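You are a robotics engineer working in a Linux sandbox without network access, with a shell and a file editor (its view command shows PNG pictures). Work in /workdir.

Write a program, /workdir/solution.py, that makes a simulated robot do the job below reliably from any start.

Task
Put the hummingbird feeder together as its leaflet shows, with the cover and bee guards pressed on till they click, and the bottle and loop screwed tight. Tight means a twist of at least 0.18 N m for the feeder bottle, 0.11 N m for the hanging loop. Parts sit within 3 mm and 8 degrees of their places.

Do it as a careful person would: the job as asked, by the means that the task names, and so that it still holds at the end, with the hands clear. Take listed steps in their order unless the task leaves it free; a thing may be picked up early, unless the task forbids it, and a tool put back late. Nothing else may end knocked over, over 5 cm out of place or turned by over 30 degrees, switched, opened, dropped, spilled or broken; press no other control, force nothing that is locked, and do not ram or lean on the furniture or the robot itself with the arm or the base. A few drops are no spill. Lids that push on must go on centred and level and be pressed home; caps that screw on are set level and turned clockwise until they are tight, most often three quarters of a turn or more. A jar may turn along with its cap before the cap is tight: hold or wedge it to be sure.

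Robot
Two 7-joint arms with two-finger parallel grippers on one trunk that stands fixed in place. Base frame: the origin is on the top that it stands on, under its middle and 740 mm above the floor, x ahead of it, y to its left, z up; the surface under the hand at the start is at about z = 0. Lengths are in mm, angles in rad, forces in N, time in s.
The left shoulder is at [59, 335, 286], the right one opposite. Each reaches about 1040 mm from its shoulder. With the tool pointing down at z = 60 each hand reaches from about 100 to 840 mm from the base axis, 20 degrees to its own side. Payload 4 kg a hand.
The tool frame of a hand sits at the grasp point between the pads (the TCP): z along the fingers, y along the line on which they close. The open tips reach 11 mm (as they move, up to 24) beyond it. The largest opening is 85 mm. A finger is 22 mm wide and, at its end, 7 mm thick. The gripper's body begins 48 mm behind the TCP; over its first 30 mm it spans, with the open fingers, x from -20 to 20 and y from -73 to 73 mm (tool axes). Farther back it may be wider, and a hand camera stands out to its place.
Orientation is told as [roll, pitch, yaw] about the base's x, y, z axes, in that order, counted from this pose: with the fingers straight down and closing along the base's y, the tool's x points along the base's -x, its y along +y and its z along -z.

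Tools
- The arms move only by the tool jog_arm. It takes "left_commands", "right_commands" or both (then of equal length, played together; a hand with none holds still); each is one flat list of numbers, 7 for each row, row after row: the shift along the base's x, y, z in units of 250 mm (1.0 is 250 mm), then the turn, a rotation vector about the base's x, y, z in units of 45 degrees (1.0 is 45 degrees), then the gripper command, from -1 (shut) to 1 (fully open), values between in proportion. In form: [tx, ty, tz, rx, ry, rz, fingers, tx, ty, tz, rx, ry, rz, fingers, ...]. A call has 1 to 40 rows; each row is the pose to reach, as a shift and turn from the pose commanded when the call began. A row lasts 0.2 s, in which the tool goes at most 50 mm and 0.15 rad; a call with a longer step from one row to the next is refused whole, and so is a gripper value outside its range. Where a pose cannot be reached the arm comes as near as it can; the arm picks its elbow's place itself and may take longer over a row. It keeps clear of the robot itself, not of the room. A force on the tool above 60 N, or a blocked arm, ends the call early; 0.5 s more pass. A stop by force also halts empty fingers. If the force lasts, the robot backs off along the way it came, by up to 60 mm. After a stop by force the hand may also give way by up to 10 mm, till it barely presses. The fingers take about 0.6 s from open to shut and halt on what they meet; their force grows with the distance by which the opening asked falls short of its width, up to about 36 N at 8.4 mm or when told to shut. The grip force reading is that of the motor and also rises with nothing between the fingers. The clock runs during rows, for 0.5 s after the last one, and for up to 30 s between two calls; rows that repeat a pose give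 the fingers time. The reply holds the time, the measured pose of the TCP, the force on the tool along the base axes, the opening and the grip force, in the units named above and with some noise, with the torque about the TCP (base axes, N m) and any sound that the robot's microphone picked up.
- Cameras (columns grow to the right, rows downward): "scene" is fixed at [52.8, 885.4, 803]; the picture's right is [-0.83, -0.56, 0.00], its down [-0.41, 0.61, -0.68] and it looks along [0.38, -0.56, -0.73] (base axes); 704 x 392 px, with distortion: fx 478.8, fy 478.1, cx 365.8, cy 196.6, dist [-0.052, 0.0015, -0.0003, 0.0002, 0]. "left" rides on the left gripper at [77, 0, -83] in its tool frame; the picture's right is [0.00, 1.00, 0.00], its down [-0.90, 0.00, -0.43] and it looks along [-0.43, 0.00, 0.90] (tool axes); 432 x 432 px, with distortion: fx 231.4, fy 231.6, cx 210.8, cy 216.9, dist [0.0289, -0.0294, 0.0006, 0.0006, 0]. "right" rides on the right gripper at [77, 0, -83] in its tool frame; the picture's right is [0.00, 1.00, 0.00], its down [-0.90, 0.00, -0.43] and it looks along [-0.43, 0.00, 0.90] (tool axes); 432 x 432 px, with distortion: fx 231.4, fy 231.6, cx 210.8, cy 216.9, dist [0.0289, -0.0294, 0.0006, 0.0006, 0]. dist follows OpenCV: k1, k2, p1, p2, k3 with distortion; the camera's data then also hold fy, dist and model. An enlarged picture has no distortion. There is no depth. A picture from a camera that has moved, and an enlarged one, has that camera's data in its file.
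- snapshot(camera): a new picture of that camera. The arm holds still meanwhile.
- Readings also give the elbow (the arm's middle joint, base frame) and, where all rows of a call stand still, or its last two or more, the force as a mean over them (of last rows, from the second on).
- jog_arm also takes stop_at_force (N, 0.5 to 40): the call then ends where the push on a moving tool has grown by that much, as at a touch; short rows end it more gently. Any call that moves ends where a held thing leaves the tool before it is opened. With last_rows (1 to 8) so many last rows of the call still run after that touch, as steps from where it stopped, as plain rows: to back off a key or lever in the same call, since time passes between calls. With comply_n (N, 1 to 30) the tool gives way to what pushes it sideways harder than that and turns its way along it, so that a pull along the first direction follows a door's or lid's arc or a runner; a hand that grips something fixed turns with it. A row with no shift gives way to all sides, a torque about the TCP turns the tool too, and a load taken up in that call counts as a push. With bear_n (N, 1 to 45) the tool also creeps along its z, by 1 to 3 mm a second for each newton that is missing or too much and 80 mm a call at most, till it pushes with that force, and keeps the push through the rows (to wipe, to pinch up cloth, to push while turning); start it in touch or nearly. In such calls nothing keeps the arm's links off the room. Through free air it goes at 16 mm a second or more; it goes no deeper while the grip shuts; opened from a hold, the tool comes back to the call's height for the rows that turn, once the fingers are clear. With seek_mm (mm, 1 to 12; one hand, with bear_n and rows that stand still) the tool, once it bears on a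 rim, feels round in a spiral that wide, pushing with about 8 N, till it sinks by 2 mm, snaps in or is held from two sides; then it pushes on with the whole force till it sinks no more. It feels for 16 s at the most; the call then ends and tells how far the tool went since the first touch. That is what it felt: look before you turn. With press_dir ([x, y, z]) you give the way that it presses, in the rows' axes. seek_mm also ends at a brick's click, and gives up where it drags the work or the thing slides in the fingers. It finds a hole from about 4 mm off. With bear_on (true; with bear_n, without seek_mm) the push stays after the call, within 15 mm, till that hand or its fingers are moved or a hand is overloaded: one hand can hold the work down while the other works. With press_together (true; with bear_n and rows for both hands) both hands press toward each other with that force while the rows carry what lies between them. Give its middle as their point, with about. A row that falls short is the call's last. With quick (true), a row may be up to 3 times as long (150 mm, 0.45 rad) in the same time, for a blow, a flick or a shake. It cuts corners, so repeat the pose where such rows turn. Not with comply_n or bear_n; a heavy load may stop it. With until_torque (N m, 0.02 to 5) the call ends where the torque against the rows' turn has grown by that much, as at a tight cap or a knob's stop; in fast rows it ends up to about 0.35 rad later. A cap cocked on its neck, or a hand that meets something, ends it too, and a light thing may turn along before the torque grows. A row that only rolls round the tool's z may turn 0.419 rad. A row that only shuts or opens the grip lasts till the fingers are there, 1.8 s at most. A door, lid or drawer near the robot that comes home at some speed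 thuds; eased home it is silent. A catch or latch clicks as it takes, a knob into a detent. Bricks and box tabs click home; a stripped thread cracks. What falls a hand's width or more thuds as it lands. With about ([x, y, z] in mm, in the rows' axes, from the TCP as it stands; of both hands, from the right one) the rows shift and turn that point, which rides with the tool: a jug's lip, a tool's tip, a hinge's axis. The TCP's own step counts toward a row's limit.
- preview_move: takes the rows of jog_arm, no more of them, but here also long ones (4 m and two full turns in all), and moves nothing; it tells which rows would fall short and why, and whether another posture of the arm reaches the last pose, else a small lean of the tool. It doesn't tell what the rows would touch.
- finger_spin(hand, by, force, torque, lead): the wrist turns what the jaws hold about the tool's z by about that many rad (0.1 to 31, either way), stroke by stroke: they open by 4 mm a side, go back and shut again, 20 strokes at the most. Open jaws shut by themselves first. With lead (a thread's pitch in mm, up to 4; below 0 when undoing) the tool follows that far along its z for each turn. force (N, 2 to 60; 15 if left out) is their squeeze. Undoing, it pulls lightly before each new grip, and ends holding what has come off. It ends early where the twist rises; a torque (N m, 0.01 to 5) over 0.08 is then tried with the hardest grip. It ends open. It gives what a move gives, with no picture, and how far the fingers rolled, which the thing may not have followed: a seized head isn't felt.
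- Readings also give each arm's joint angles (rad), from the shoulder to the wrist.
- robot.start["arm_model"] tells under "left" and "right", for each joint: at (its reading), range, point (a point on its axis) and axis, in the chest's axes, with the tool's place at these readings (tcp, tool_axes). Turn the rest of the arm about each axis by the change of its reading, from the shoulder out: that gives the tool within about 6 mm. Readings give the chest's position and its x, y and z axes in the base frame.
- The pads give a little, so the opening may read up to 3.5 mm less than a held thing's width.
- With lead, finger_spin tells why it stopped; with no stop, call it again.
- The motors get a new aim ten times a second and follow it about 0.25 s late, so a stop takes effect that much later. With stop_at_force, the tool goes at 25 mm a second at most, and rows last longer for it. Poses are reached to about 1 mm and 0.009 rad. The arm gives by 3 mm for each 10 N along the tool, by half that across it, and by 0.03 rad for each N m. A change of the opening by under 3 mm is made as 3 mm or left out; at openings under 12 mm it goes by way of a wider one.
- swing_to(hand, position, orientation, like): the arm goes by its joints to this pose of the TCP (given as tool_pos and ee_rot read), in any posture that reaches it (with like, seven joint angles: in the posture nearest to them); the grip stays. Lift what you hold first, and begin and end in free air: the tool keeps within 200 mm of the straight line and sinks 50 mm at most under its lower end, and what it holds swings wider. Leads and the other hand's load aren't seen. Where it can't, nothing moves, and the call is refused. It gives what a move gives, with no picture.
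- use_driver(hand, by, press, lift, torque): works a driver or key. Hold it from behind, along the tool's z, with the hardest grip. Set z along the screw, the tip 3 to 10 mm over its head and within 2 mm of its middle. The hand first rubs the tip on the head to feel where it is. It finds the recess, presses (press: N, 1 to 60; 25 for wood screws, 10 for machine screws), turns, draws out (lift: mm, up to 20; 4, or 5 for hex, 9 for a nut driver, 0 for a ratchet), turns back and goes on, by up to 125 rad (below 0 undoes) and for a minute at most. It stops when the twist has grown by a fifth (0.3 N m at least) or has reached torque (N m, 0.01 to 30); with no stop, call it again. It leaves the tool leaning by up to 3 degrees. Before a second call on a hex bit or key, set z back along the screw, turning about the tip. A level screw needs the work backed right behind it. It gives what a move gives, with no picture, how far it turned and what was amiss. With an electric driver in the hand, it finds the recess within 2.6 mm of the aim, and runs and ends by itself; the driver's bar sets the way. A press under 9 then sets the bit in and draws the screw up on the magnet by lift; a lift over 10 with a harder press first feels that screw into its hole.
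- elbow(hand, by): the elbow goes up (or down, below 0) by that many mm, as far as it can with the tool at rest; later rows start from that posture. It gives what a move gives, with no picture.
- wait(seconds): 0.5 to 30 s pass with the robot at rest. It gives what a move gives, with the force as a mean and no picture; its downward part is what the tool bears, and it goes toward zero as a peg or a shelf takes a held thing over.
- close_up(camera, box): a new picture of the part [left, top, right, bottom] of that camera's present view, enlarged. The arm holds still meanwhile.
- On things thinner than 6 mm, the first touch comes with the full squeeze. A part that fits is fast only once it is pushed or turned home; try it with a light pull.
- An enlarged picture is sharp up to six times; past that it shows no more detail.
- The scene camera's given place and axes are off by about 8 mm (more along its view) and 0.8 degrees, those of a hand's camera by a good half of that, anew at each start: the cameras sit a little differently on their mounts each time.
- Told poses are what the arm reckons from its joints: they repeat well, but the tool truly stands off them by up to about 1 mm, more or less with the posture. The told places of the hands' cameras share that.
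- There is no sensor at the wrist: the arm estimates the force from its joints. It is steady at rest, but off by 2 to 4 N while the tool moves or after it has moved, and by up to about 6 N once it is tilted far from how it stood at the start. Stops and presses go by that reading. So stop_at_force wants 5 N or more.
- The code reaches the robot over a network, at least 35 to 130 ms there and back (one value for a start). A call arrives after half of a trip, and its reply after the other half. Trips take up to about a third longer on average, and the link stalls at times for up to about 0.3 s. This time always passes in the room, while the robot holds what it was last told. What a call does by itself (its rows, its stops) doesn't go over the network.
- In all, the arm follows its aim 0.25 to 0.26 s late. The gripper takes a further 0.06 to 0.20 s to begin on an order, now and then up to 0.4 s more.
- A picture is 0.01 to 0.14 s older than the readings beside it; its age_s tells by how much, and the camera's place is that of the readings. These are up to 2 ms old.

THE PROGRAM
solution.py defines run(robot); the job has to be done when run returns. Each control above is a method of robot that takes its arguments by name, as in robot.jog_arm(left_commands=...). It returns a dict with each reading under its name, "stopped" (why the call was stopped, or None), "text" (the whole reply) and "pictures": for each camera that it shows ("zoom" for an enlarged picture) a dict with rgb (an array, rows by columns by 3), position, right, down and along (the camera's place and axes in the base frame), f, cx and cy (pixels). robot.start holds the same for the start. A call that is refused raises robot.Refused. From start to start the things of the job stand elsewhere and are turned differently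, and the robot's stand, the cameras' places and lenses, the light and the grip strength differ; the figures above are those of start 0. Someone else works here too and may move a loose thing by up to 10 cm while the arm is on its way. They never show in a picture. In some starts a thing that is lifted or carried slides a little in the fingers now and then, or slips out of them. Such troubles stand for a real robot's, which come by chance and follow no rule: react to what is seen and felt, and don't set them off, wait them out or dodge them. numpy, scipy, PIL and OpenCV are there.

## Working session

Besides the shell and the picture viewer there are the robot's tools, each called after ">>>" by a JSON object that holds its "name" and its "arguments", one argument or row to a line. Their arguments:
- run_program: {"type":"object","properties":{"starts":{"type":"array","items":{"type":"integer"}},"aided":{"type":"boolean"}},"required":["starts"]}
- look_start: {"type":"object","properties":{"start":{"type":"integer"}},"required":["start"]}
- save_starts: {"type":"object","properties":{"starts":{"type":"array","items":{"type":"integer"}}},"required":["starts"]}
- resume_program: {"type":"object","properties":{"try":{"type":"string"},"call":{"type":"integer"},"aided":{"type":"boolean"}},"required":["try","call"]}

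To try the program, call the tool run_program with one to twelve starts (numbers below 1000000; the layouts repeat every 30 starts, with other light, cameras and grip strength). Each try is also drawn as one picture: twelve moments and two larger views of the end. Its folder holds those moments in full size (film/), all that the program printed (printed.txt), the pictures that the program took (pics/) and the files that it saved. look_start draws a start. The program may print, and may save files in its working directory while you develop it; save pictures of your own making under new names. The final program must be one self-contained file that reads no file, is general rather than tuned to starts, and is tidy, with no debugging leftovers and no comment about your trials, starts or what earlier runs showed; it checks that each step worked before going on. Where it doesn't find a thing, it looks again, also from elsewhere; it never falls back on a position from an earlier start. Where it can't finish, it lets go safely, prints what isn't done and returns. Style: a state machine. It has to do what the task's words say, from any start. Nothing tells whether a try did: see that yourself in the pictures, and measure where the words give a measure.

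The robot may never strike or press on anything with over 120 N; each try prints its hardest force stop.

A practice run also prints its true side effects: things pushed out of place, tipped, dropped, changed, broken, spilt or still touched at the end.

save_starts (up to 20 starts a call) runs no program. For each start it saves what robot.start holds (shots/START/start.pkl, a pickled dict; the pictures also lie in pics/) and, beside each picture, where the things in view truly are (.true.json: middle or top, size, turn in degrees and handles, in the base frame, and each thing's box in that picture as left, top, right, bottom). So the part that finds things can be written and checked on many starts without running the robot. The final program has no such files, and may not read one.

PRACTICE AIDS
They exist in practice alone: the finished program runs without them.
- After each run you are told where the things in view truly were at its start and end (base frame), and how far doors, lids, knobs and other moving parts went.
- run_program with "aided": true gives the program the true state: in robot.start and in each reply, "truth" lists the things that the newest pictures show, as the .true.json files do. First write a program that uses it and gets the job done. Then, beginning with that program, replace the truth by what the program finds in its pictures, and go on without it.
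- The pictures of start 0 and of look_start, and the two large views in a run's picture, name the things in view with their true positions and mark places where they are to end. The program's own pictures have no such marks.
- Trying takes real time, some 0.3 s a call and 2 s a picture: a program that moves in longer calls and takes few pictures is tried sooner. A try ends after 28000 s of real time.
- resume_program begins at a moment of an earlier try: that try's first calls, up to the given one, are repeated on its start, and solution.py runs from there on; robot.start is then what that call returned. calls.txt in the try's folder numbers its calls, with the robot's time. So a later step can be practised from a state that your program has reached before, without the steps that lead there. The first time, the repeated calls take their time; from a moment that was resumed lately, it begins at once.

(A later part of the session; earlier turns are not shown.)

```bash
cd /workdir && cat src/d_parts.py src/f_fit.py
```

```text
# --------------------------------------------------------------------------- the parts

PORT_CIRCLE = 41.0


def lathe(*profile, at=(0, 0, 0), count=48):
    """The corners of a turned piece, from pairs of radius and height."""
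    return np.vstack([circle(radius, z, count) for radius, z in profile]) + at


def spun(cue, points, count, first=0.0):
    return [(cue, points @ turn_z(first + k * TAU / count).T) for k in range(count)]


def hoop(cue, radius, thickness, count):
    section = circle(thickness, 0, 10)[:, [0, 2, 1]] + [radius, 0, 0]
    return spun(cue, np.vstack([section, section @ turn_z(TAU / count).T]), count)


def bar(inner, outer, low, high):
    return np.array([(x, y, z) for x in (inner, outer) for y in (-1.9, 1.9) for z in (low, high)])


# Each shape is a list of convex pieces with the cue that shows their edges (None: it only hides what is behind).
SHAPES = {
    "basin": [("red", lathe((45, 0), (54.4, 12), (54.9, 23.2), (54.3, 24), count=72))],
    "cover": [("red", lathe((58.5, 0), (58.9, 10.8), count=72)), ("red", lathe((20, 11), (20, 32))),
              ("hole", lathe((16, 33)))]
    + [piece for post in spun("red", lathe((3.7, 17), (3.7, 23), at=(PORT_CIRCLE, 0, 0), count=16), 4)
       for piece in (post, ("hole", lathe((1.4, 24), at=[*post[1].mean(0)[:2], 0], count=16)))],
    "perch ring": [(cue, points + [0, 0, 2.6]) for cue, points in hoop("green", 71.9, 2.4, 32)]
    + spun("green", bar(22, 64, 16, 20), 4, PI / 4) + spun(None, bar(62, 74, 4, 19), 4, PI / 4)
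    + [("green", lathe((24.2, 14), (24.2, 24)))],
    "flower": spun(None, lathe((8.3, 0), (8.3, 9), at=(6.8, 0, 0)), 5)
    + spun("white", lathe((8.3, 10), at=(6.8, 0, 0)), 5) + [("hole", lathe((4.55, 7)))],
    "bee guard": [("yellow", lathe((7.4, 0), (7.4, 11), (5.4, 14))), ("hole", lathe((2, 14)))],
    "bottle": [("red", lathe((24.2, 0), (24.2, 16.8))), (None, lathe((22, 17), (28.5, 30), (28.5, 96), (22, 106))),
               ("rich", lathe((22.8, 106.5), (22.8, 110), (21.5, 111))), ("pale", lathe((4, 111.5), (4, 133.5))),
               ("pale", lathe((4, 133.5), (4, 144.2), (3.1, 145)))],
    "ant moat": [("blue", lathe((23.8, 0), (26.9, 21.3), (26, 22.2))), ("hole", lathe((4.5, 22)))],
    "hanging loop": [("black", lathe((9.9, 0), (9.9, 16.4)))]
    + [(cue, points[:, [2, 0, 1]] + [0, 0, 27.9]) for cue, points in hoop("black", 11, 2.9, 16)],
}
GUARD_BORE = ("hole", lathe((4.45, 1)))    # shows from below


@dataclass(frozen=True)
class Kind:
    """A sort of part. Its own frame has z along its axis and the origin in the middle of its foot."""
    name: str
    count: int
    bulk: tuple            # discs (radius, from z, to z) that cover it
    seat: float            # the height of its foot in the finished feeder
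    width: float           # where the fingers take it
    wall: tuple            # the heights between which they take it; their tips go down to the lower
    opening: float
    period: float = 0.0    # the turn after which it looks the same; 0 for a round part
    rests: tuple = ()      # how it may lie (roll, rise of its axis, height of its middle); it settles to the last

    @property
    def radius(self):
        return max(radius for radius, _, _ in self.bulk)

    @property
    def height(self):
        return self.bulk[-1][2]

    @property
    def gaps(self):
        """The least and most that the opening may read in a good hold."""
        return max(self.width - 4, 1.5), self.width + 3.5

    @property
    def shape(self):
        return SHAPES[self.name]


BASIN = Kind("basin", 1, ((55, 0, 24),), 0, 4.5, (13, 24), 24)
COVER = Kind("cover", 1, ((59, 0, 11), (45, 11, 24), (20, 24, 33)), 17, 39, (17, 33), 54, PI / 2)
PERCH = Kind("perch ring", 1, ((74.5, 0, 24),), 14, 48.5, (17, 24), 62, PI / 2)
FLOWER = Kind("flower", 4, ((15, 0, 10),), 28, 30, (2, 7), 44, TAU / 5)
GUARD = Kind("bee guard", 4, ((7.5, 0, 14),), 35, 15, (5.5, 11), 31, rests=((0, -0.588, 8.4), (0, 0.085, 7.2)))
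BOTTLE = Kind("bottle", 1, ((28, 0, 111), (4, 111, 145)), 38, 56, (90, 106), 76, rests=((0, 0, 28),))
MOAT = Kind("ant moat", 1, ((27, 0, 22),), 149, 53.5, (7, 21), 70)
LOOP = Kind("hanging loop", 1, ((10, 0, 17), (14, 17, 42)), 171, 20, (6.5, 16), 38, PI,
            rests=((0, 0, 10), (0.7, -0.07, 9.8), (-0.7, -0.07, 9.8), (0, -0.28, 8.3)))
KINDS = (BASIN, COVER, PERCH, FLOWER, GUARD, BOTTLE, MOAT, LOOP)


@dataclass(frozen=True)
class Fitting:
    """How a kind of part goes on. The heights are those of its foot over the table."""
    rim: float       # it rests this high if it misses
    caught: float    # below this it has gone in
    goal: float      # the hand takes it this far
    hop: float       # the step of the search for its place
    aside: float     # how far the hand stands aside to see past it
    pitch: float = 0.0
    torque: float = 0.0    # the twist to tighten it with, in N m, well above the least that is asked


FITTINGS = {
    COVER: Fitting(24, 21, 17, 1.5, 85),
    PERCH: Fitting(36, 30, 20, 1.5, 0),
    FLOWER: Fitting(41, 36, 32.5, 0.9, 28),
    GUARD: Fitting(41, 38.5, 35, 0.9, 28),
    BOTTLE: Fitting(50, 48.2, 44, 1.2, 60, pitch=4, torque=0.33),
    MOAT: Fitting(183, 158, 148, 0.9, 45),
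    LOOP: Fitting(183, 179.5, 175, 0.8, 30, pitch=2, torque=0.24),
}


def lying(kind, middle, bearing, rest=None):
    """The frame of a part on its side, its top toward the bearing."""
    roll, rise, z = rest or kind.rests[0]
    axes = turn_z(bearing) @ turn_y(PI / 2 - rise) @ turn_z(roll)
    return Frame(np.array([middle[0], middle[1], z]) - axes[:, 2] * kind.height / 2, axes)


@dataclass(eq=False)
class Part:
    kind: Kind
    frame: Frame
    troubles: int = 0
    sure: bool = False    # seen from near by

    @property
    def middle(self):
        return self.frame.apply([0, 0, self.kind.height / 2])

    @property
    def stands(self):
        return self.frame.R[2, 2] > 0.7

    @property
    def upside_down(self):
        return self.frame.R[2, 2] < -0.7

    @property
    def upturned(self):
        """A bee guard with its head down, which has to be laid on its side before it can be stood up."""
        return self.kind is GUARD and self.frame.R[2, 2] < -0.3

    @property
    def bearing(self):
        """Where the top of a lying part points."""
        return math.atan2(self.frame.R[1, 2], self.frame.R[0, 2])

    @property
    def opening(self):
        return self.kind.opening + 6 * (not self.stands)

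    def balls(self):
        """Balls (x, y, z, radius) in its own frame that cover it."""
        balls = []
        for radius, low, high in self.kind.bulk:
            size = min(radius, (high - low) / 2)
            for z in np.linspace(low + size, high - size, math.ceil((high - low) / size) - 1):
                ring = circle(radius - size, z, 1 if radius == size else math.ceil(4 * (radius - size) / size) + 4)
                balls += [(*c, size) for c in ring]
        return np.array(balls)

    def columns(self):
        """Upright columns (x, y, radius, top) that cover it where it is."""
        if self.stands:
            return np.array([(*self.frame.p[:2], r, self.frame.p[2] + top) for r, _, top in self.kind.bulk])
        balls = self.balls()
        centres = self.frame.apply(balls[:, :3])
        return np.c_[centres[:, :2], balls[:, 3], centres[:, 2] + balls[:, 3]]


def clearance(poses, balls, columns):
    """For each pose, the least distance between balls that ride on the tool and upright columns."""
    places = np.array([pose.apply(balls[:, :3]) for pose in poses])
    least = np.full(len(poses), 60.0)
    for k, centres in enumerate(places):
        low, high = centres[:, :2].min(0) - 105, centres[:, :2].max(0) + 105
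        near = columns[np.all((columns[:, :2] + columns[:, 2:3] > low)
                              & (columns[:, :2] - columns[:, 2:3] < high), 1)]
        if len(near):
            aside = np.hypot(centres[:, :1] - near[:, 0], centres[:, 1:2] - near[:, 1]) - near[:, 2]
            above = centres[:, 2:] - near[:, 3]
            apart = np.hypot(np.maximum(aside, 0), np.maximum(above, 0)) - balls[:, 3:]
            least[k] = min(least[k], apart.min())
    return least


# --------------------------------------------------------------------------- fitting outlines to a picture

CUES = ("red", "yellow", "green", "blue", "white", "black", "hole", "rich", "pale")


@dataclass
class Outline:
    """Points on the edges that a shape should show, their outward directions and the cue inside each."""
    points: np.ndarray
    normals: np.ndarray
    cues: np.ndarray

    def __len__(self):
        return len(self.cues)


@dataclass
class Fit:
    frame: Frame
    support: float      # the share of the outline that the picture bears out
    length: float       # how much of the outline that is, in mm


class Photo:
    """A view made ready for fitting."""

    def __init__(self, view, gains):
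        self.view = view
        self.rgb = cv2.GaussianBlur(view.rgb.astype(np.float32) * gains, (0, 0), 0.8) + 4
        maps = tint_maps(self.rgb, 0.16)
        maps["white"] = np.log(self.rgb.min(2)) / 0.25
        maps["black"] = maps["hole"] = -np.log(self.rgb.max(2)) / 0.45
        maps["pale"] = self.rgb.min(2) / self.rgb.max(2) / 0.2
        maps["rich"] = -maps["pale"]
        self.cues = np.array([maps[name] for name in CUES], np.float32)
        self.hand = self.mask([view.tool.apply(points) for points in hand_pieces(view.gap)])

    def hull(self, points):
        pixels = np.clip(self.view.project(points), -4000, 4000)
        return pixels, cv2.convexHull(pixels.astype(np.float32), returnPoints=False, clockwise=False)[:, 0]

    def mask(self, clouds, margin=0.0):
        """The pixels that convex pieces hide, with a margin in mm round them."""
        mask = np.zeros(self.rgb.shape[:2], np.uint8)
        for pixels, order in map(self.hull, clouds):
            cv2.fillConvexPoly(mask, np.round(pixels[order]).astype(np.int32), 1)
        return cv2.distanceTransform(1 - mask, cv2.DIST_L2, 3) <= margin * self.view.scale(self.view.tool.p)

    def outline(self, shape, frame, hidden, spacing=3.5):
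        """The visible edges of a shape, a list of convex pieces (cue, points) that is painted from far to near."""
        eye = frame.inverse().apply(self.view.camera.p)[2]
        depths = []
        for cue, points in shape:
            depths.append(depths[-1] if cue == "hole" else abs(points[:, 2].mean() - eye))
        shape = [shape[k] for k in np.argsort(np.negative(depths), kind="stable")]
        painted, found = np.full(hidden.shape, -1, np.int16), []
        for number, (cue, points) in enumerate(shape):
            pixels, order = self.hull(frame.apply(points))
            cv2.fillConvexPoly(painted, np.round(pixels[order] * 8).astype(np.int32), number, shift=3)
            if cue in CUES:
                order = np.r_[order, order[0]]
                sides = np.diff(pixels[order], axis=0)
                run = np.r_[0, np.cumsum(np.linalg.norm(sides, axis=1) + 1e-6)]
                at = np.interp(np.arange(spacing / 2, run[-1], spacing), run, np.arange(len(run)))
                k = np.minimum(at.astype(int), len(sides) - 1)
                share = (at - k)[:, None]
                found.append(np.c_[points[order[k]] * (1 - share) + points[order[k + 1]] * share,
                                   sides[k, ::-1] * [1, -1] / np.diff(run)[k, None], np.full(len(k), number)])
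        found = np.vstack(found)
        points, normals, numbers = found[:, :3], found[:, 3:5], found[:, 5].astype(int)
        pixels = self.view.project(frame.apply(points))
        keep = np.all((pixels > 5) & (pixels < np.subtract(hidden.shape[::-1], 6)), 1)
        points, normals, numbers, pixels = points[keep], normals[keep], numbers[keep], pixels[keep]
        inside, outside = (tuple(np.round(pixels + d * normals).astype(int).T[::-1]) for d in (-1.5, 3))
        cues = np.array([CUES.index(cue) if cue in CUES else -1 for cue, _ in shape] + [-2])
        keep = ((painted[inside] <= numbers) & (painted[outside] < numbers) & (cues[painted[outside]] != cues[numbers])
                & ~hidden[inside] & ~hidden[outside])
        return Outline(points[keep], normals[keep], cues[numbers[keep]])

    def cue_at(self, cues, pixels):
        cols, rows = (np.clip(np.round(pixels[..., k]).astype(int), 0, self.cues.shape[2 - k] - 1) for k in (0, 1))
        return self.cues[cues[:, None], rows, cols]

    def edges(self, outline, pixels, reach):
        """How far out from each pixel its edge lies, and whether there is one."""
        steps = np.arange(-reach - 4, reach + 5)
        spots = pixels[:, None] + outline.normals[:, None] * steps[:, None]
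        profile = self.cue_at(outline.cues, spots)
        drop = profile[:, 2:-6] + profile[:, 1:-7] - profile[:, 6:-2] - profile[:, 7:-1]
        best = (np.minimum(drop / 2, 1.5) * (1 - 0.3 * (steps[4:-4] / reach) ** 2)).argmax(1)
        colours = np.nan_to_num(np.sqrt(sample(self.rgb, spots)))
        slope = np.linalg.norm(colours[:, 2:] - colours[:, :-2], axis=2)
        row = np.arange(len(best))
        peak = best + 1 + slope[row[:, None], best[:, None] + np.arange(1, 6)].argmax(1)
        a, b, c = (slope[row, peak + k] for k in (-1, 0, 1))
        fine = np.clip((a - c) / (2 * np.minimum(a - 2 * b + c, -1e-6)), -0.5, 0.5)
        return steps[peak + 1] + fine, drop[row, best] > 0.7

    def search(self, shape, frames, reach, hidden):
        """The frame, and its level shift within reach, whose outline matches best."""
        best = (-math.inf, frames[0])
        for frame in frames:
            outline = self.outline(shape, frame, hidden, 5)
            if len(outline) < 8:
                continue
            points = frame.apply(outline.points)
            middle = points.mean(0)
            scale = self.view.scale(middle)
            step = max(2.0, 0.8 * scale, reach * scale / 14)
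            grid = np.arange(-round(reach * scale / step), round(reach * scale / step) + 1) * step / scale
            shifts = np.array([(x, y, 0) for x in grid for y in grid if math.hypot(x, y) <= reach * 1.05])
            pixels = self.view.project(points[:, None] + shifts)
            band = outline.normals[:, None] * max(2.5, 0.8 * step)
            drop = self.cue_at(outline.cues, pixels - band) - self.cue_at(outline.cues, pixels + band)
            scores = np.clip(drop, -0.5, 1).mean(0)
            best = max(best, (scores.max(), frame.moved(shifts[scores.argmax()])), key=lambda hit: hit[0])
        return best[1]

    def fit(self, shape, frame, slack, hidden, reach=2.5, axes=np.eye(3), pivot=0.0):
        """Moves the frame till the outline lies on the edges.

        Slack holds the likely errors of the frame along and about the axes, at the height pivot of the shape.
        """
        slack, start, change = np.array(slack, float), frame, np.zeros(6)
        centre = start.apply([0, 0, pivot])
        scale = self.view.scale(centre)

        def placed(x):
            turn = rotation(axes @ (x[3:] * slack[3:]))
            return Frame(centre + axes @ (x[:3] * slack[:3]) + turn @ (start.p - centre), turn @ start.R)

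        for span in (reach, reach * 0.7, reach * 0.45, 0.7, 0.5):
            outline, span = self.outline(shape, frame, hidden), max(2, round(span * scale))
            if len(outline) < 8:
                return Fit(start, 0.0, 0.0)
            pixels = self.view.project(frame.apply(outline.points))
            offset, there = self.edges(outline, pixels, span)
            moves = [self.view.project(placed(change + 0.01 * unit).apply(outline.points)) for unit in np.eye(6)]
            slopes = ((np.array(moves) - pixels) * outline.normals).sum(2).T / 0.01
            step, noise = np.zeros(6), max(0.7, 0.15 * scale)
            for width in np.geomspace(span, max(noise, span / 5), 5):
                weights = there / (1 + ((offset - slopes @ step) / width) ** 2) ** 2 / (4 * noise ** 2)
                stiffness = slopes.T @ (weights[:, None] * slopes) + np.eye(6)
                step = np.linalg.solve(stiffness, slopes.T @ (weights * offset) - change)
            change += step
            frame = placed(change)
        leeway = 0.4 + 0.009 * np.linalg.norm(outline.points - outline.points.mean(0), axis=1)
        agree = there & (np.abs(offset - slopes @ step) < np.maximum(1.3, leeway * scale))
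        return Fit(frame, agree.mean(), agree.sum() * 3.5 / scale)


def mount_error(photos, shape, frame):
    """How the camera truly sits on the hand, from photos of one upright thing; and the miss that is left."""
    x = np.r_[np.zeros(6), frame.p[:2]]
    for reach in (12, 3, 0):
        error, sights = Frame(x[:3], rotation(x[3:6])), []
        for photo in photos:
            photo.view.camera, guess = photo.view.told @ error, upright([*x[6:], 0])
            if reach:
                guess = photo.search(shape, [guess], reach, photo.hand)
            fit = photo.fit(shape, guess, (3, 3, 0, 0, 0, 0), photo.hand, 1.5)
            if fit.support > 0.4:
                local = photo.view.camera.inverse().apply(fit.frame.apply([0, 0, 10]))
                sights.append((photo.view.told, local[:2] / local[2]))

        def misses(x):
            error = Frame(x[:3], rotation(x[3:6]))
            seen = [(told @ error).inverse().apply([*x[6:], 10]) for told, _ in sights]
            return np.r_[np.ravel([p[:2] - p[2] * ray for p, (_, ray) in zip(seen, sights)]), x[:3] / 25, x[3:6] * 20]

        result = optimize.least_squares(misses, x, loss="soft_l1", f_scale=0.4, x_scale=[1] * 3 + [0.005] * 3 + [1] * 2)
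        x = result.x
    if len(sights) < 0.8 * len(photos):
        return None, math.inf
    return Frame(x[:3], rotation(x[3:6])), float(np.sqrt(np.mean(result.fun[:-6] ** 2)))
```

```bash
cd /workdir && cat src/i_eye.py src/h_hand.py
```

```text
# --------------------------------------------------------------------------- looking

FAR_STATIONS = [(520 + 20 * (-1) ** k, math.radians(35 - 11 * k), 370, -0.5, 0) for k in range(10)]
NEAR_STATIONS = [(250 + 20 * (-1) ** k, math.radians(20 * k - 65), 330, -PI, 0) for k in range(8)]
HELPER_STATIONS = [(480 + 20 * (-1) ** k, math.radians(46 - 11 * k), 400, -0.6, 0) for k in range(8)]


def turned(frame, angle, pivot):
    """The frame turned about the vertical through the height pivot of its own axis."""
    centre = frame.apply([0, 0, pivot])
    return Frame(centre + turn_z(angle) @ (frame.p - centre), turn_z(angle) @ frame.R)


def find_upright(photo, shape, guess, hidden, reach, period=0.0, turn_known=False):
    """Fits an upright shape: its place first and then, unless it is round, its turn."""
    size = max(np.hypot(*points[:, :2].T).max() for _, points in shape)
    coarse = np.arange(0, period, 0.3) if period and size < 20 else [0.0]
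    frame = photo.search(shape, [turned(guess, angle, 0) for angle in coarse], reach, hidden)
    if period and size >= 20 and not turn_known:
        frame = photo.fit(shape, frame, (3, 3, 0, 0, 0, 0), hidden).frame
        marks = [(cue if 30 < norm(points[:, :2].mean(0)) < 60 else None, points) for cue, points in shape]
        frames = [turned(frame, angle, 0) for angle in np.arange(-period / 2, period / 2, 0.025)]
        frame = photo.search(marks, frames, 0, hidden)
    return photo.fit(shape, frame, (3, 3, 0, 0, 0, 0.1 if period else 0), hidden)


def find_part(photo, kind, guess, reach):
    """Fits a loose part that rests much as the guess has it."""
    part, pivot = Part(kind, guess), kind.height / 2
    if part.stands:
        return find_upright(photo, kind.shape, guess, photo.hand, reach, kind.period)
    sight = photo.view.camera.p - part.middle
    facing = guess.R[:, 2] @ sight / norm(sight)
    shape = [(None if cue == "pale" else cue, points) for cue, points in kind.shape if cue != "hole" or facing > 0.4]
    shape += [GUARD_BORE] * (kind is GUARD and bool(facing < -0.4))
    if part.upside_down:
        return find_upright(photo, shape, guess, photo.hand, reach)
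    frames = [turned(guess, angle, pivot) for angle in np.arange(-10, 11) * min(0.067, 1.4 / pivot)]
    frame = photo.search(shape, frames, reach, photo.hand)
    return photo.fit(shape, frame, (3, 3, 0, 0, 0, 0.1), photo.hand, pivot=pivot)


def likeliest(photo, part):
    """The best fit of a loose part: as it was last seen, or a little way off and in another way to rest."""
    def merit(fit):
        kept = fit.frame.R[:, 2] @ part.frame.R[:, 2]
        return fit.support + 0.002 * (fit.length - norm(Part(part.kind, fit.frame).middle - part.middle)) + 0.03 * kept

    fit = find_part(photo, part.kind, part.frame, 8)
    if fit.support > 0.9 and part.kind is not GUARD:    # a guard's outline is much the same however it rests
        return fit
    return max(fit, *(find_part(photo, part.kind, guess, 22) for guess in ways_to_rest(part)), key=merit)


def ways_to_rest(part):
    """Frames in which a part may rest about where it was seen; the small ones tumble when they fall."""
    kind, spot = part.kind, part.middle * [1, 1, 0]
    if kind not in SMALL_KINDS:
        return [part.frame]
    frames = [lying(kind, spot, part.bearing + k * TAU / 5, rest) for k in range(5) for rest in kind.rests]
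    return frames + [upright(spot)] + [Frame(spot + UP * kind.height, turn_y(PI))] * (kind is GUARD)


class Eye:
    """The camera on the working hand."""

    def __init__(self, hand):
        self.hand, self.mount_error, self.gains = hand, ORIGIN, None
        self.lens = hand.link.robot.start["pictures"][hand.side]

    def photo(self, point, radius):
        """An enlarged picture of what lies within the radius of a point."""
        local = (self.hand.pose @ CAMERA_MOUNT @ self.mount_error).inverse().apply(point)
        size, scale = len(self.lens["rgb"]), self.lens["f"] / local[2]
        half = min(size // 2 - 1, max(36, round(radius * scale)))
        centre = np.clip([self.lens["cx"], self.lens["cy"]] + scale * local[:2], half, size - half)
        picture = self.hand.picture([int(v) for v in (*(centre - half), *(centre + half))])
        photo = Photo(View(picture, self.mount_error, self.hand.gap), self.gains)
        if self.hand.held:
            photo.hand |= photo.mask([self.hand.load.apply(points) for _, points in self.hand.held.kind.shape], 1.5)
        return photo

    def sweep(self, shift):
        """Wide pictures of the whole bench, from two arcs high above it."""
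        pictures = self.hand.tour(np.add(FAR_STATIONS + NEAR_STATIONS, [0, shift, 0, 0, 0]))
        self.gains = table_colour([View(picture, self.mount_error) for picture in pictures])
        return pictures

    def study(self, pictures):
        """Hands the bench the views of a sweep, with the points that they show in depth."""
        views = [View(picture, self.mount_error) for picture in pictures]
        clouds = depth_clouds(views[:len(FAR_STATIONS)]) + depth_clouds(views[len(FAR_STATIONS):])
        self.hand.bench.read(views, self.gains, clouds)

    def calibrate(self, guard):
        """Finds how the camera sits on the hand, from photos of a bee guard from many sides."""
        hand, photos = self.hand, []
        views = [((0, 0), 66), ((50, 30), 100), ((30, -40), 170)]
        for twist in np.linspace(-5.4, -0.8, 5):
            views.reverse()
            for aside, height in views:
                pose = tool_pose(guard.frame.p + UP * (height + 20), hand.polar(guard.frame)[1] + twist)
                pose = pose.moved(-pose.R @ [*aside, 0])
                try:
                    hand.travel(pose)
                except Trouble:
                    continue
                photos.append(self.photo(guard.middle, 28))
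        error, miss = mount_error(photos, GUARD.shape, guard.frame) if len(photos) >= 10 else (None, math.inf)
        if miss < 0.5:
            self.mount_error = error
        return miss < 0.5

    def locate(self, part):
        """Puts right the place of a loose part, from where the hand is."""
        kind = part.kind
        fit = likeliest(self.photo(part.middle, max(kind.radius, kind.height / 2) + 18), part)
        if fit.support < 0.52:
            self.hand.bench.mistakes.append(part)
            raise Lost(f"the {kind.name} is not where it was")
        part.frame, part.sure = fit.frame, True

    def locate_feeder(self):
        """Puts right the place and turn of the feeder, by the parts that are fast on its base."""
        feeder = self.hand.bench.feeder
        photo = self.photo(feeder.frame.apply([0, 0, 30]), 82)
        shape, period = (feeder.shape(COVER, GUARD), PI / 2) if feeder.count(COVER) else (feeder.shape(BASIN), 0)
        for reach in (6, 22):
            fit = find_upright(photo, shape, feeder.frame, photo.hand, reach, period, feeder.turn_known and reach == 6)
            if fit.support > 0.55 and fit.length > 50:
                feeder.frame, feeder.turn_known = fit.frame, True
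                return photo
        raise Lost("the feeder is not where it was")

    def locate_rod(self):
        """Puts right the place of the feeder by its top, where the moat and the loop go."""
        feeder = self.hand.bench.feeder
        photo = self.photo(feeder.frame.apply([0, 0, 165]), 45)
        frame, reach = feeder.frame, 14
        for kind in (MOAT, BOTTLE) if feeder.count(MOAT) else (BOTTLE,):
            fit = find_upright(photo, feeder.shape(kind), frame, photo.hand, reach)
            if fit.support < 0.45:
                raise Lost("the feeder is not where it was")
            frame, reach = fit.frame, 1.5
        feeder.frame = frame
        return photo

    def sees_in_place(self, photo, kind, place):
        """Whether the photo shows a part at its place on the feeder."""
        frame = self.hand.bench.feeder.frame @ place
        fit = find_upright(photo, kind.shape, frame, photo.hand, 5, kind.period, turn_known=True)
        return fit.support > 0.45 and norm(fit.frame.p - frame.p) < 2.5


# --------------------------------------------------------------------------- planning moves

YAWS = np.arange(24) * TAU / 24
LEANS = np.radians([0, 10, -10, 18, -18, 26, -26, 34, -34, 42, -42])
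PAD = 11.0             # half the width of a finger
EMPTY_GAP = 3.0        # below this opening nothing is between the fingers
LEVEL_KINDS = (FLOWER, GUARD, MOAT)    # go on only with the fingers straight down
SMALL_KINDS = (GUARD, LOOP)            # may come to rest in many ways
DETOUR = 4.0           # the cost of a grasp after which a part has to be laid down and taken anew
GIVE = 0.3             # how far the arm gives along the tool for each newton
FIRST_TWIST, LAST_TWIST = -0.6, -5.6   # the tool's yaw against its bearing at the ends of a screwing stroke


@dataclass
class Option:
    """One way to do a thing: the hand travels to near, and works at pose with the fingers at most that far open."""
    cost: float
    near: Frame
    pose: Frame
    opening: float
    detail: object = None


def alike(a, b, distance, angle):
    return norm(a.p - b.p) < distance and np.trace(a.R.T @ b.R) > 1 + 2 * math.cos(angle)


def at_height(polar, z):
    return np.r_[polar[:2], z, polar[3:]]


def headroom(pose, balls):
    """How far the bulky balls stay above the table."""
    return (pose.apply(balls[:, :3])[:, 2] - balls[:, 3] + 8 * (balls[:, 3] < 7)).min()


def grip_pose(point, width, yaw, lean, past):
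    """The tool pose with the lower corner of the tips at the height of the point, and that far past it."""
    pose, side = tool_pose([0, 0, 0], yaw, lean), math.copysign(1, lean)
    return pose.moved(point + side * past * heading(yaw) - pose.R @ [-side * PAD, 0, tip_reach(width)])


def centring(lean, depth):
    """How far past a point the tips' corner goes, for the pads to be centred on it that much higher up."""
    sin, cos = abs(math.sin(lean)), math.cos(lean)
    return min(PAD * cos, depth * (cos / (sin + 1e-9) - sin / cos) / 2)


def can_rest(frame, hold, gap=FULL_OPENING):
    """Whether a part that sits like this in the tool's frame can be set on the table in that frame."""
    pose = frame @ hold.inverse()
    return pose.R[2, 2] < 0.01 and headroom(pose, hand_balls(gap)) > 5.5


def on_its_side(part, hold):
    """How a bee guard that is so held is laid over, with the fingers as upright as may be."""
    x, y, _ = hold.R[2]
    return lying(GUARD, part.middle, 0, (-math.atan2(y, x), *GUARD.rests[-1][1:]))


def standing_grasps(part):
    kind, frame = part.kind, part.frame
    first = {COVER: PI / 4, PERCH: 0.0, LOOP: PI / 2}.get(kind)
    yaws = YAWS if first is None else frame.yaw + first + np.arange(0, TAU - 0.1, kind.period)
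    for yaw, lean in itertools.product(yaws, LEANS):
        sin, (low, high) = abs(math.sin(lean)), kind.wall
        tips_z = max(1.7, low - 10 * sin) if kind in LEVEL_KINDS else low
        cost = 2 * sin + 2 * (lean != 0 and kind not in (BASIN, COVER, PERCH))
        for aside in (-53.5, 53.5) if kind is BASIN else (0,):
            point = part.middle + UP * (tips_z - kind.height / 2) + aside * heading(yaw + PI / 2)
            yield cost, grip_pose(point, kind.width, yaw, lean, centring(lean, high - tips_z)), part.opening, kind.gaps


def edge_grasps(part):
    """Grasps of a bee guard on either of its ends with an edge of the pads, to lay it over or to get it off a wall."""
    for yaw, lean, past in itertools.product(YAWS, LEANS, (3, 8, 18)):
        if past * abs(math.tan(lean)) < 7.5:
            pose = grip_pose(part.middle * [1, 1, 0] + 1.7 * UP, GUARD.width, yaw, lean, past)
            yield DETOUR + 1 + abs(past - 8) / 10 + abs(lean), pose, GUARD.opening, GUARD.gaps


def lying_grasps(part):
    """Grasps that lean toward the part's top let it be stood up; the others serve to lay it elsewhere."""
    kind = part.kind
    gaps = (kind.gaps[0], 31.5) if kind is LOOP else kind.gaps    # its ring is wider than its nut
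    for side, lean in itertools.product((1, -1), np.radians(np.arange(-40, 60, 7.5) + 2.5)):
        yaw = part.bearing + (side < 0) * PI
        if kind is BOTTLE:
            best, pose = 0.55, tool_pose(part.frame.apply([0, 0, 74]), yaw, side * lean)
        else:    # the tips reach about as far as its foot; farther if a loop's ring droops, to keep off that
            along = 4.5 + 6 * part.frame.R[2, 2] if kind is LOOP else -2.5
            foot = part.frame.apply([0, 0, along]) * [1, 1, 0] + 1.7 * UP
            best, pose = 0.8, grip_pose(foot, kind.width, yaw, side * lean, 2 * PAD * math.cos(lean))
        if can_rest(ORIGIN, pose.inverse() @ part.frame):
            yield 2 * abs(lean - best), pose, part.opening, gaps
        elif kind is BOTTLE:
            yield DETOUR + abs(lean), pose, part.opening, gaps


def shifting_grasps(part):
    """Grasps that serve to lay a small lying part elsewhere: best across its foot, at need from any side."""
    kind = part.kind
    for turn, lean, aside in itertools.product(YAWS, LEANS, (0, -6, 6)):
        askew = abs(math.sin(turn))
        along, width = (6.5, kind.width) if askew < 0.3 else (kind.height / 2, max(kind.height, 19))
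        point = part.frame.apply([0, 0, along]) * [1, 1, 0] + 1.7 * UP + aside * heading(part.bearing + turn)
        pose = grip_pose(point, width, part.bearing + turn, lean, centring(lean, 7))
        cost = DETOUR + abs(lean) + 2 * askew + 3 * abs(math.sin(2 * turn)) + abs(aside) / 3
        yield cost, pose, width + 13, (kind.gaps[0] - 2, width + 9)


def grasps(part):
    """Options to take a part, each with the openings that then show a good hold."""
    if part.stands or part.upside_down:
        ways = [*(standing_grasps(part) if part.stands else []), *(edge_grasps(part) if part.kind is GUARD else [])]
    else:
        ways = [*lying_grasps(part), *(shifting_grasps(part) if part.kind in SMALL_KINDS else [])]
    back = 50 + max(part.kind.radius, 0 if part.stands else part.kind.height / 2 - 10)
    options = [Option(cost, pose.back(back), pose, opening, gaps) for cost, pose, opening, gaps in ways]
    for option in options if part.upturned else []:
        hold = option.pose.inverse() @ part.frame
        option.cost -= DETOUR * can_rest(on_its_side(part, hold), hold, GUARD.width)
    return options


def lookouts(part):
    """Options to look down at a part."""
    point = part.middle + UP * (part.kind.height / 2 + 75)
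    poses = [(tool_pose(point, yaw, lean).back(far), far) for yaw in YAWS[::2] for lean in LEANS for far in (0, 70)]
    return [Option(4 * DETOUR + 2 * abs(pose.lean) + far / 30, pose, pose, 60) for pose, far in poses]


class Hand(Arm):
    """An arm that finds its way among the things on the bench, and the part that it holds."""

    def __init__(self, link, side, bench):
        super().__init__(link, side)
        self.bench, self.held, self.hold = bench, None, ORIGIN
        self.width = self.least_gap = 0.0    # the opening at which the part was taken, and that at which it is gone

    @property
    def load(self):
        """Where the held part is."""
        return self.pose @ self.hold

    def ranked(self, options, columns):
        """The options that are within reach and clear of the columns as (cost, option), the easiest first."""
        twist = self.polar_now()[3]
        heap = [(option.cost + 0.05 * abs(self.polar(option.pose)[3] - twist), k, False)
                for k, option in enumerate(options)]
        heapq.heapify(heap)
        while heap:
            cost, k, judged = heapq.heappop(heap)
            option = options[k]
            if judged:
                yield cost, option
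                continue
            cost, balls = cost + max(self.strain(option.near), self.strain(option.pose)), hand_balls(option.opening)
            if cost < math.inf and headroom(option.pose, balls) > 8:
                room = clearance([option.pose] + line(option.pose, option.near, 20), balls, columns).min()
                if room > 1.5:
                    heapq.heappush(heap, (cost + (max(0, 14 - room) / 8) ** 2, k, True))

    def least_cost(self, options, columns):
        return next(self.ranked(options, columns), [math.inf])[0]

    def route(self, goal, gap, columns):
        """The lowest clear way to a pose: up, round the shoulder and down. None if there is none."""
        balls, margin, floor = hand_balls(gap), 10, 65
        if self.held:
            own = self.held.balls()
            balls = np.vstack([balls, np.c_[self.hold.apply(own[:, :3]), own[:, 3]]])
            margin, floor = (24 if self.held.kind is BASIN else 10), 36
        ends = [self.polar_now(), self.polar(goal)]
        low, high = sorted(end[2] for end in ends)
        heights = [*np.arange(high, max(high, 430) + 1, 15), *np.arange(high - 40, max(low, 240), -40)]
        # close by the trunk no height gives the full margin
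        tops = [self.from_polar(at_height(end, max(heights))) for end in ends]
        first, last = np.maximum(-4, clearance(tops, balls, columns) - 1)
        # turning while steeply leant would flip the wrist
        steep = max(ends[0][4], ends[1][4]) > 0.7 and abs(ends[1][3] - ends[0][3]) > 1
        for z, plumb, detour in itertools.product(heights, (True, False) if steep else (False,), (None, 380)):
            outer = inner = [at_height(end, z) for end in ends]
            if plumb:
                inner = [np.r_[0.7 * near[:3] + 0.3 * far[:3], near[3], 0] for near, far in (outer, outer[::-1])]
            corners = [outer[0], *(np.r_[detour or polar[0], polar[1:]] for polar in inner), outer[1]]
            level = [self.from_polar(corners[0])] + self.arc(corners, 14)
            steps = 2 * np.arange(len(level))
            margins = np.minimum(margin, np.minimum(first + steps, last + steps[::-1]))
            if (min(headroom(pose, balls) for pose in level) > floor
                    and np.all(clearance(level, balls, columns) > margins)
                    and max(map(self.strain, level[1::3] + level[-1:])) < math.inf):
                return self.arc([ends[0], *corners, ends[1]])
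        return None

    def plan(self, options, clear_of=None, avoid=NO_COLUMNS):
        """The easiest option with the way to it, or None. At the work itself, only clear_of counts."""
        columns, failed = np.vstack([self.bench.columns(self.held), avoid]), []
        for _, option in self.ranked(options, columns if clear_of is None else clear_of):
            if len(failed) == 12:
                break
            if not any(alike(option.pose, pose, 30, 0.1) for pose in failed):
                path = self.route(option.near, option.opening, columns)
                if path and self.reaches(path + line(option.near, option.pose)):
                    return option, path
                failed.append(option.pose)
        return None

    def reach(self, options, clear_of=None, avoid=NO_COLUMNS):
        """Travels to the easiest option and returns it."""
        self.unflip()
        plan = self.plan(options, clear_of, avoid)
        if not plan:
            raise Blocked(f"the {self.side} hand finds no clear pose within reach")
        option, path = plan
        self.asked = 0 if self.held else option.opening
        why = self.follow(path)
        self.check_hold()
        if why:
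            raise (Bumped if "force" in why else Trouble)(f"the {self.side} hand did not get through: {why}")
        self.raise_elbow()
        return option

    def travel(self, pose):
        return self.reach([Option(0, pose, pose, FULL_OPENING)])

    def check_hold(self):
        if self.held and self.gap < self.least_gap:
            name, self.least_gap = self.held.kind.name, EMPTY_GAP
            if self.gap > EMPTY_GAP:
                raise Lost(f"the {name} has turned in the fingers")
            self.held = None
            raise Lost(f"the {name} has slipped out of the fingers")

    def close_at(self, pose, gaps, name):
        """Feels its way to the pose and shuts the fingers, to an opening between the two gaps."""
        opening = self.asked
        self.go(pose.back(42))
        if self.feel(pose, 8) and norm(self.pose.p - pose.p) > 2.5:
            self.go(pose.back(50))
            raise Trouble(f"the fingers met something on their way to the {name}")
        self.width = self.fingers(0)
        if not gaps[0] < self.width < gaps[1]:
            self.fingers(opening)
            self.go(pose.back(50))
            raise Trouble(f"the fingers did not get a good hold of the {name}")

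    def grip(self, part, pose, gaps):
        """Takes the part; the closing fingers draw it to their middle."""
        self.close_at(pose, gaps, part.kind.name)
        self.held, self.hold = part, self.pose.inverse() @ part.frame
        self.least_gap = min(0.7 * self.width - 1, gaps[0])
        self.hold.p[1] = (pose.inverse() @ part.frame).p[1]

    def ease(self):
        """Takes the push off what the tool bears on."""
        self.rise(GIVE * max(0.0, self.read("force")[2]))

    def let_go(self, gap, rise):
        self.ease()
        self.held = None
        self.fingers(gap)
        self.rise(rise)

    def bear(self, push):
        self.follow([self.aim] * 5, bear_n=push)

    def roll(self, angle, **options):
        """Turns about the upright through the TCP, clockwise below 0, and then stands still."""
        count = math.ceil(abs(angle) / 0.3)
        turns = [angle * k / count for k in range(1, count + 1)] + [angle] * 2
        why = self.follow([Frame(self.aim.p, turn_z(a) @ self.aim.R) for a in turns], **options)
        self.check_hold()
        if why:
            raise Trouble(f"the {self.side} hand could not turn: {why}")

    @property
    def stroke(self):
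        """How far the wrist may still turn clockwise."""
        return self.polar_now()[3] - LAST_TWIST

    def regrip(self, angle):
        """Opens, turns back by the angle and takes the held part again."""
        part, kind = self.held, self.held.kind
        part.frame, self.held = self.load, None
        pose = grip_pose(part.frame.p + UP * kind.wall[0], kind.width, self.aim.yaw, 0, PAD)
        self.ease()
        self.fingers(kind.opening)
        self.go(pose.back(7))
        self.roll(angle)
        self.go(Frame(pose.p, turn_z(angle) @ pose.R))
        self.width = self.fingers(0)
        if not kind.gaps[0] < self.width < kind.gaps[1]:
            raise Trouble(f"the fingers did not get a good hold of the {kind.name}")
        self.held, self.hold = part, self.pose.inverse() @ part.frame
        self.hold.p[1] = 0
```

```bash
cd /workdir && python - <<'E'
import cv2,glob,numpy as np
fs=['runs/051_start102/fit_0460_098.jpg','runs/051_start102/fit_0512_099.jpg']
ims=[cv2.resize(cv2.imread(f),(600,600)) for f in fs]
cv2.imwrite('dev/a.png',np.hstack(ims))
E
grep -c "slipped" runs/0[34]*/log.txt runs/0[45]*/printed.txt 2>/dev/null | grep -v ":0" | wc -l; grep -h "slipped\|turned in" runs/0[2-5]*/printed.txt | sed 's/.*: the //' | sort | uniq -c | sort -rn | head -20
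```

```text
34
     20 bee guard has slipped out of the fingers
      9 hanging loop has slipped out of the fingers
      4 flower has slipped out of the fingers
      4 bottle has slipped out of the fingers
      3 cover has slipped out of the fingers
      2 ant moat has slipped out of the fingers
      1 perch ring has slipped out of the fingers
      1 bottle has turned in the fingers
      1 basin has slipped out of the fingers
```

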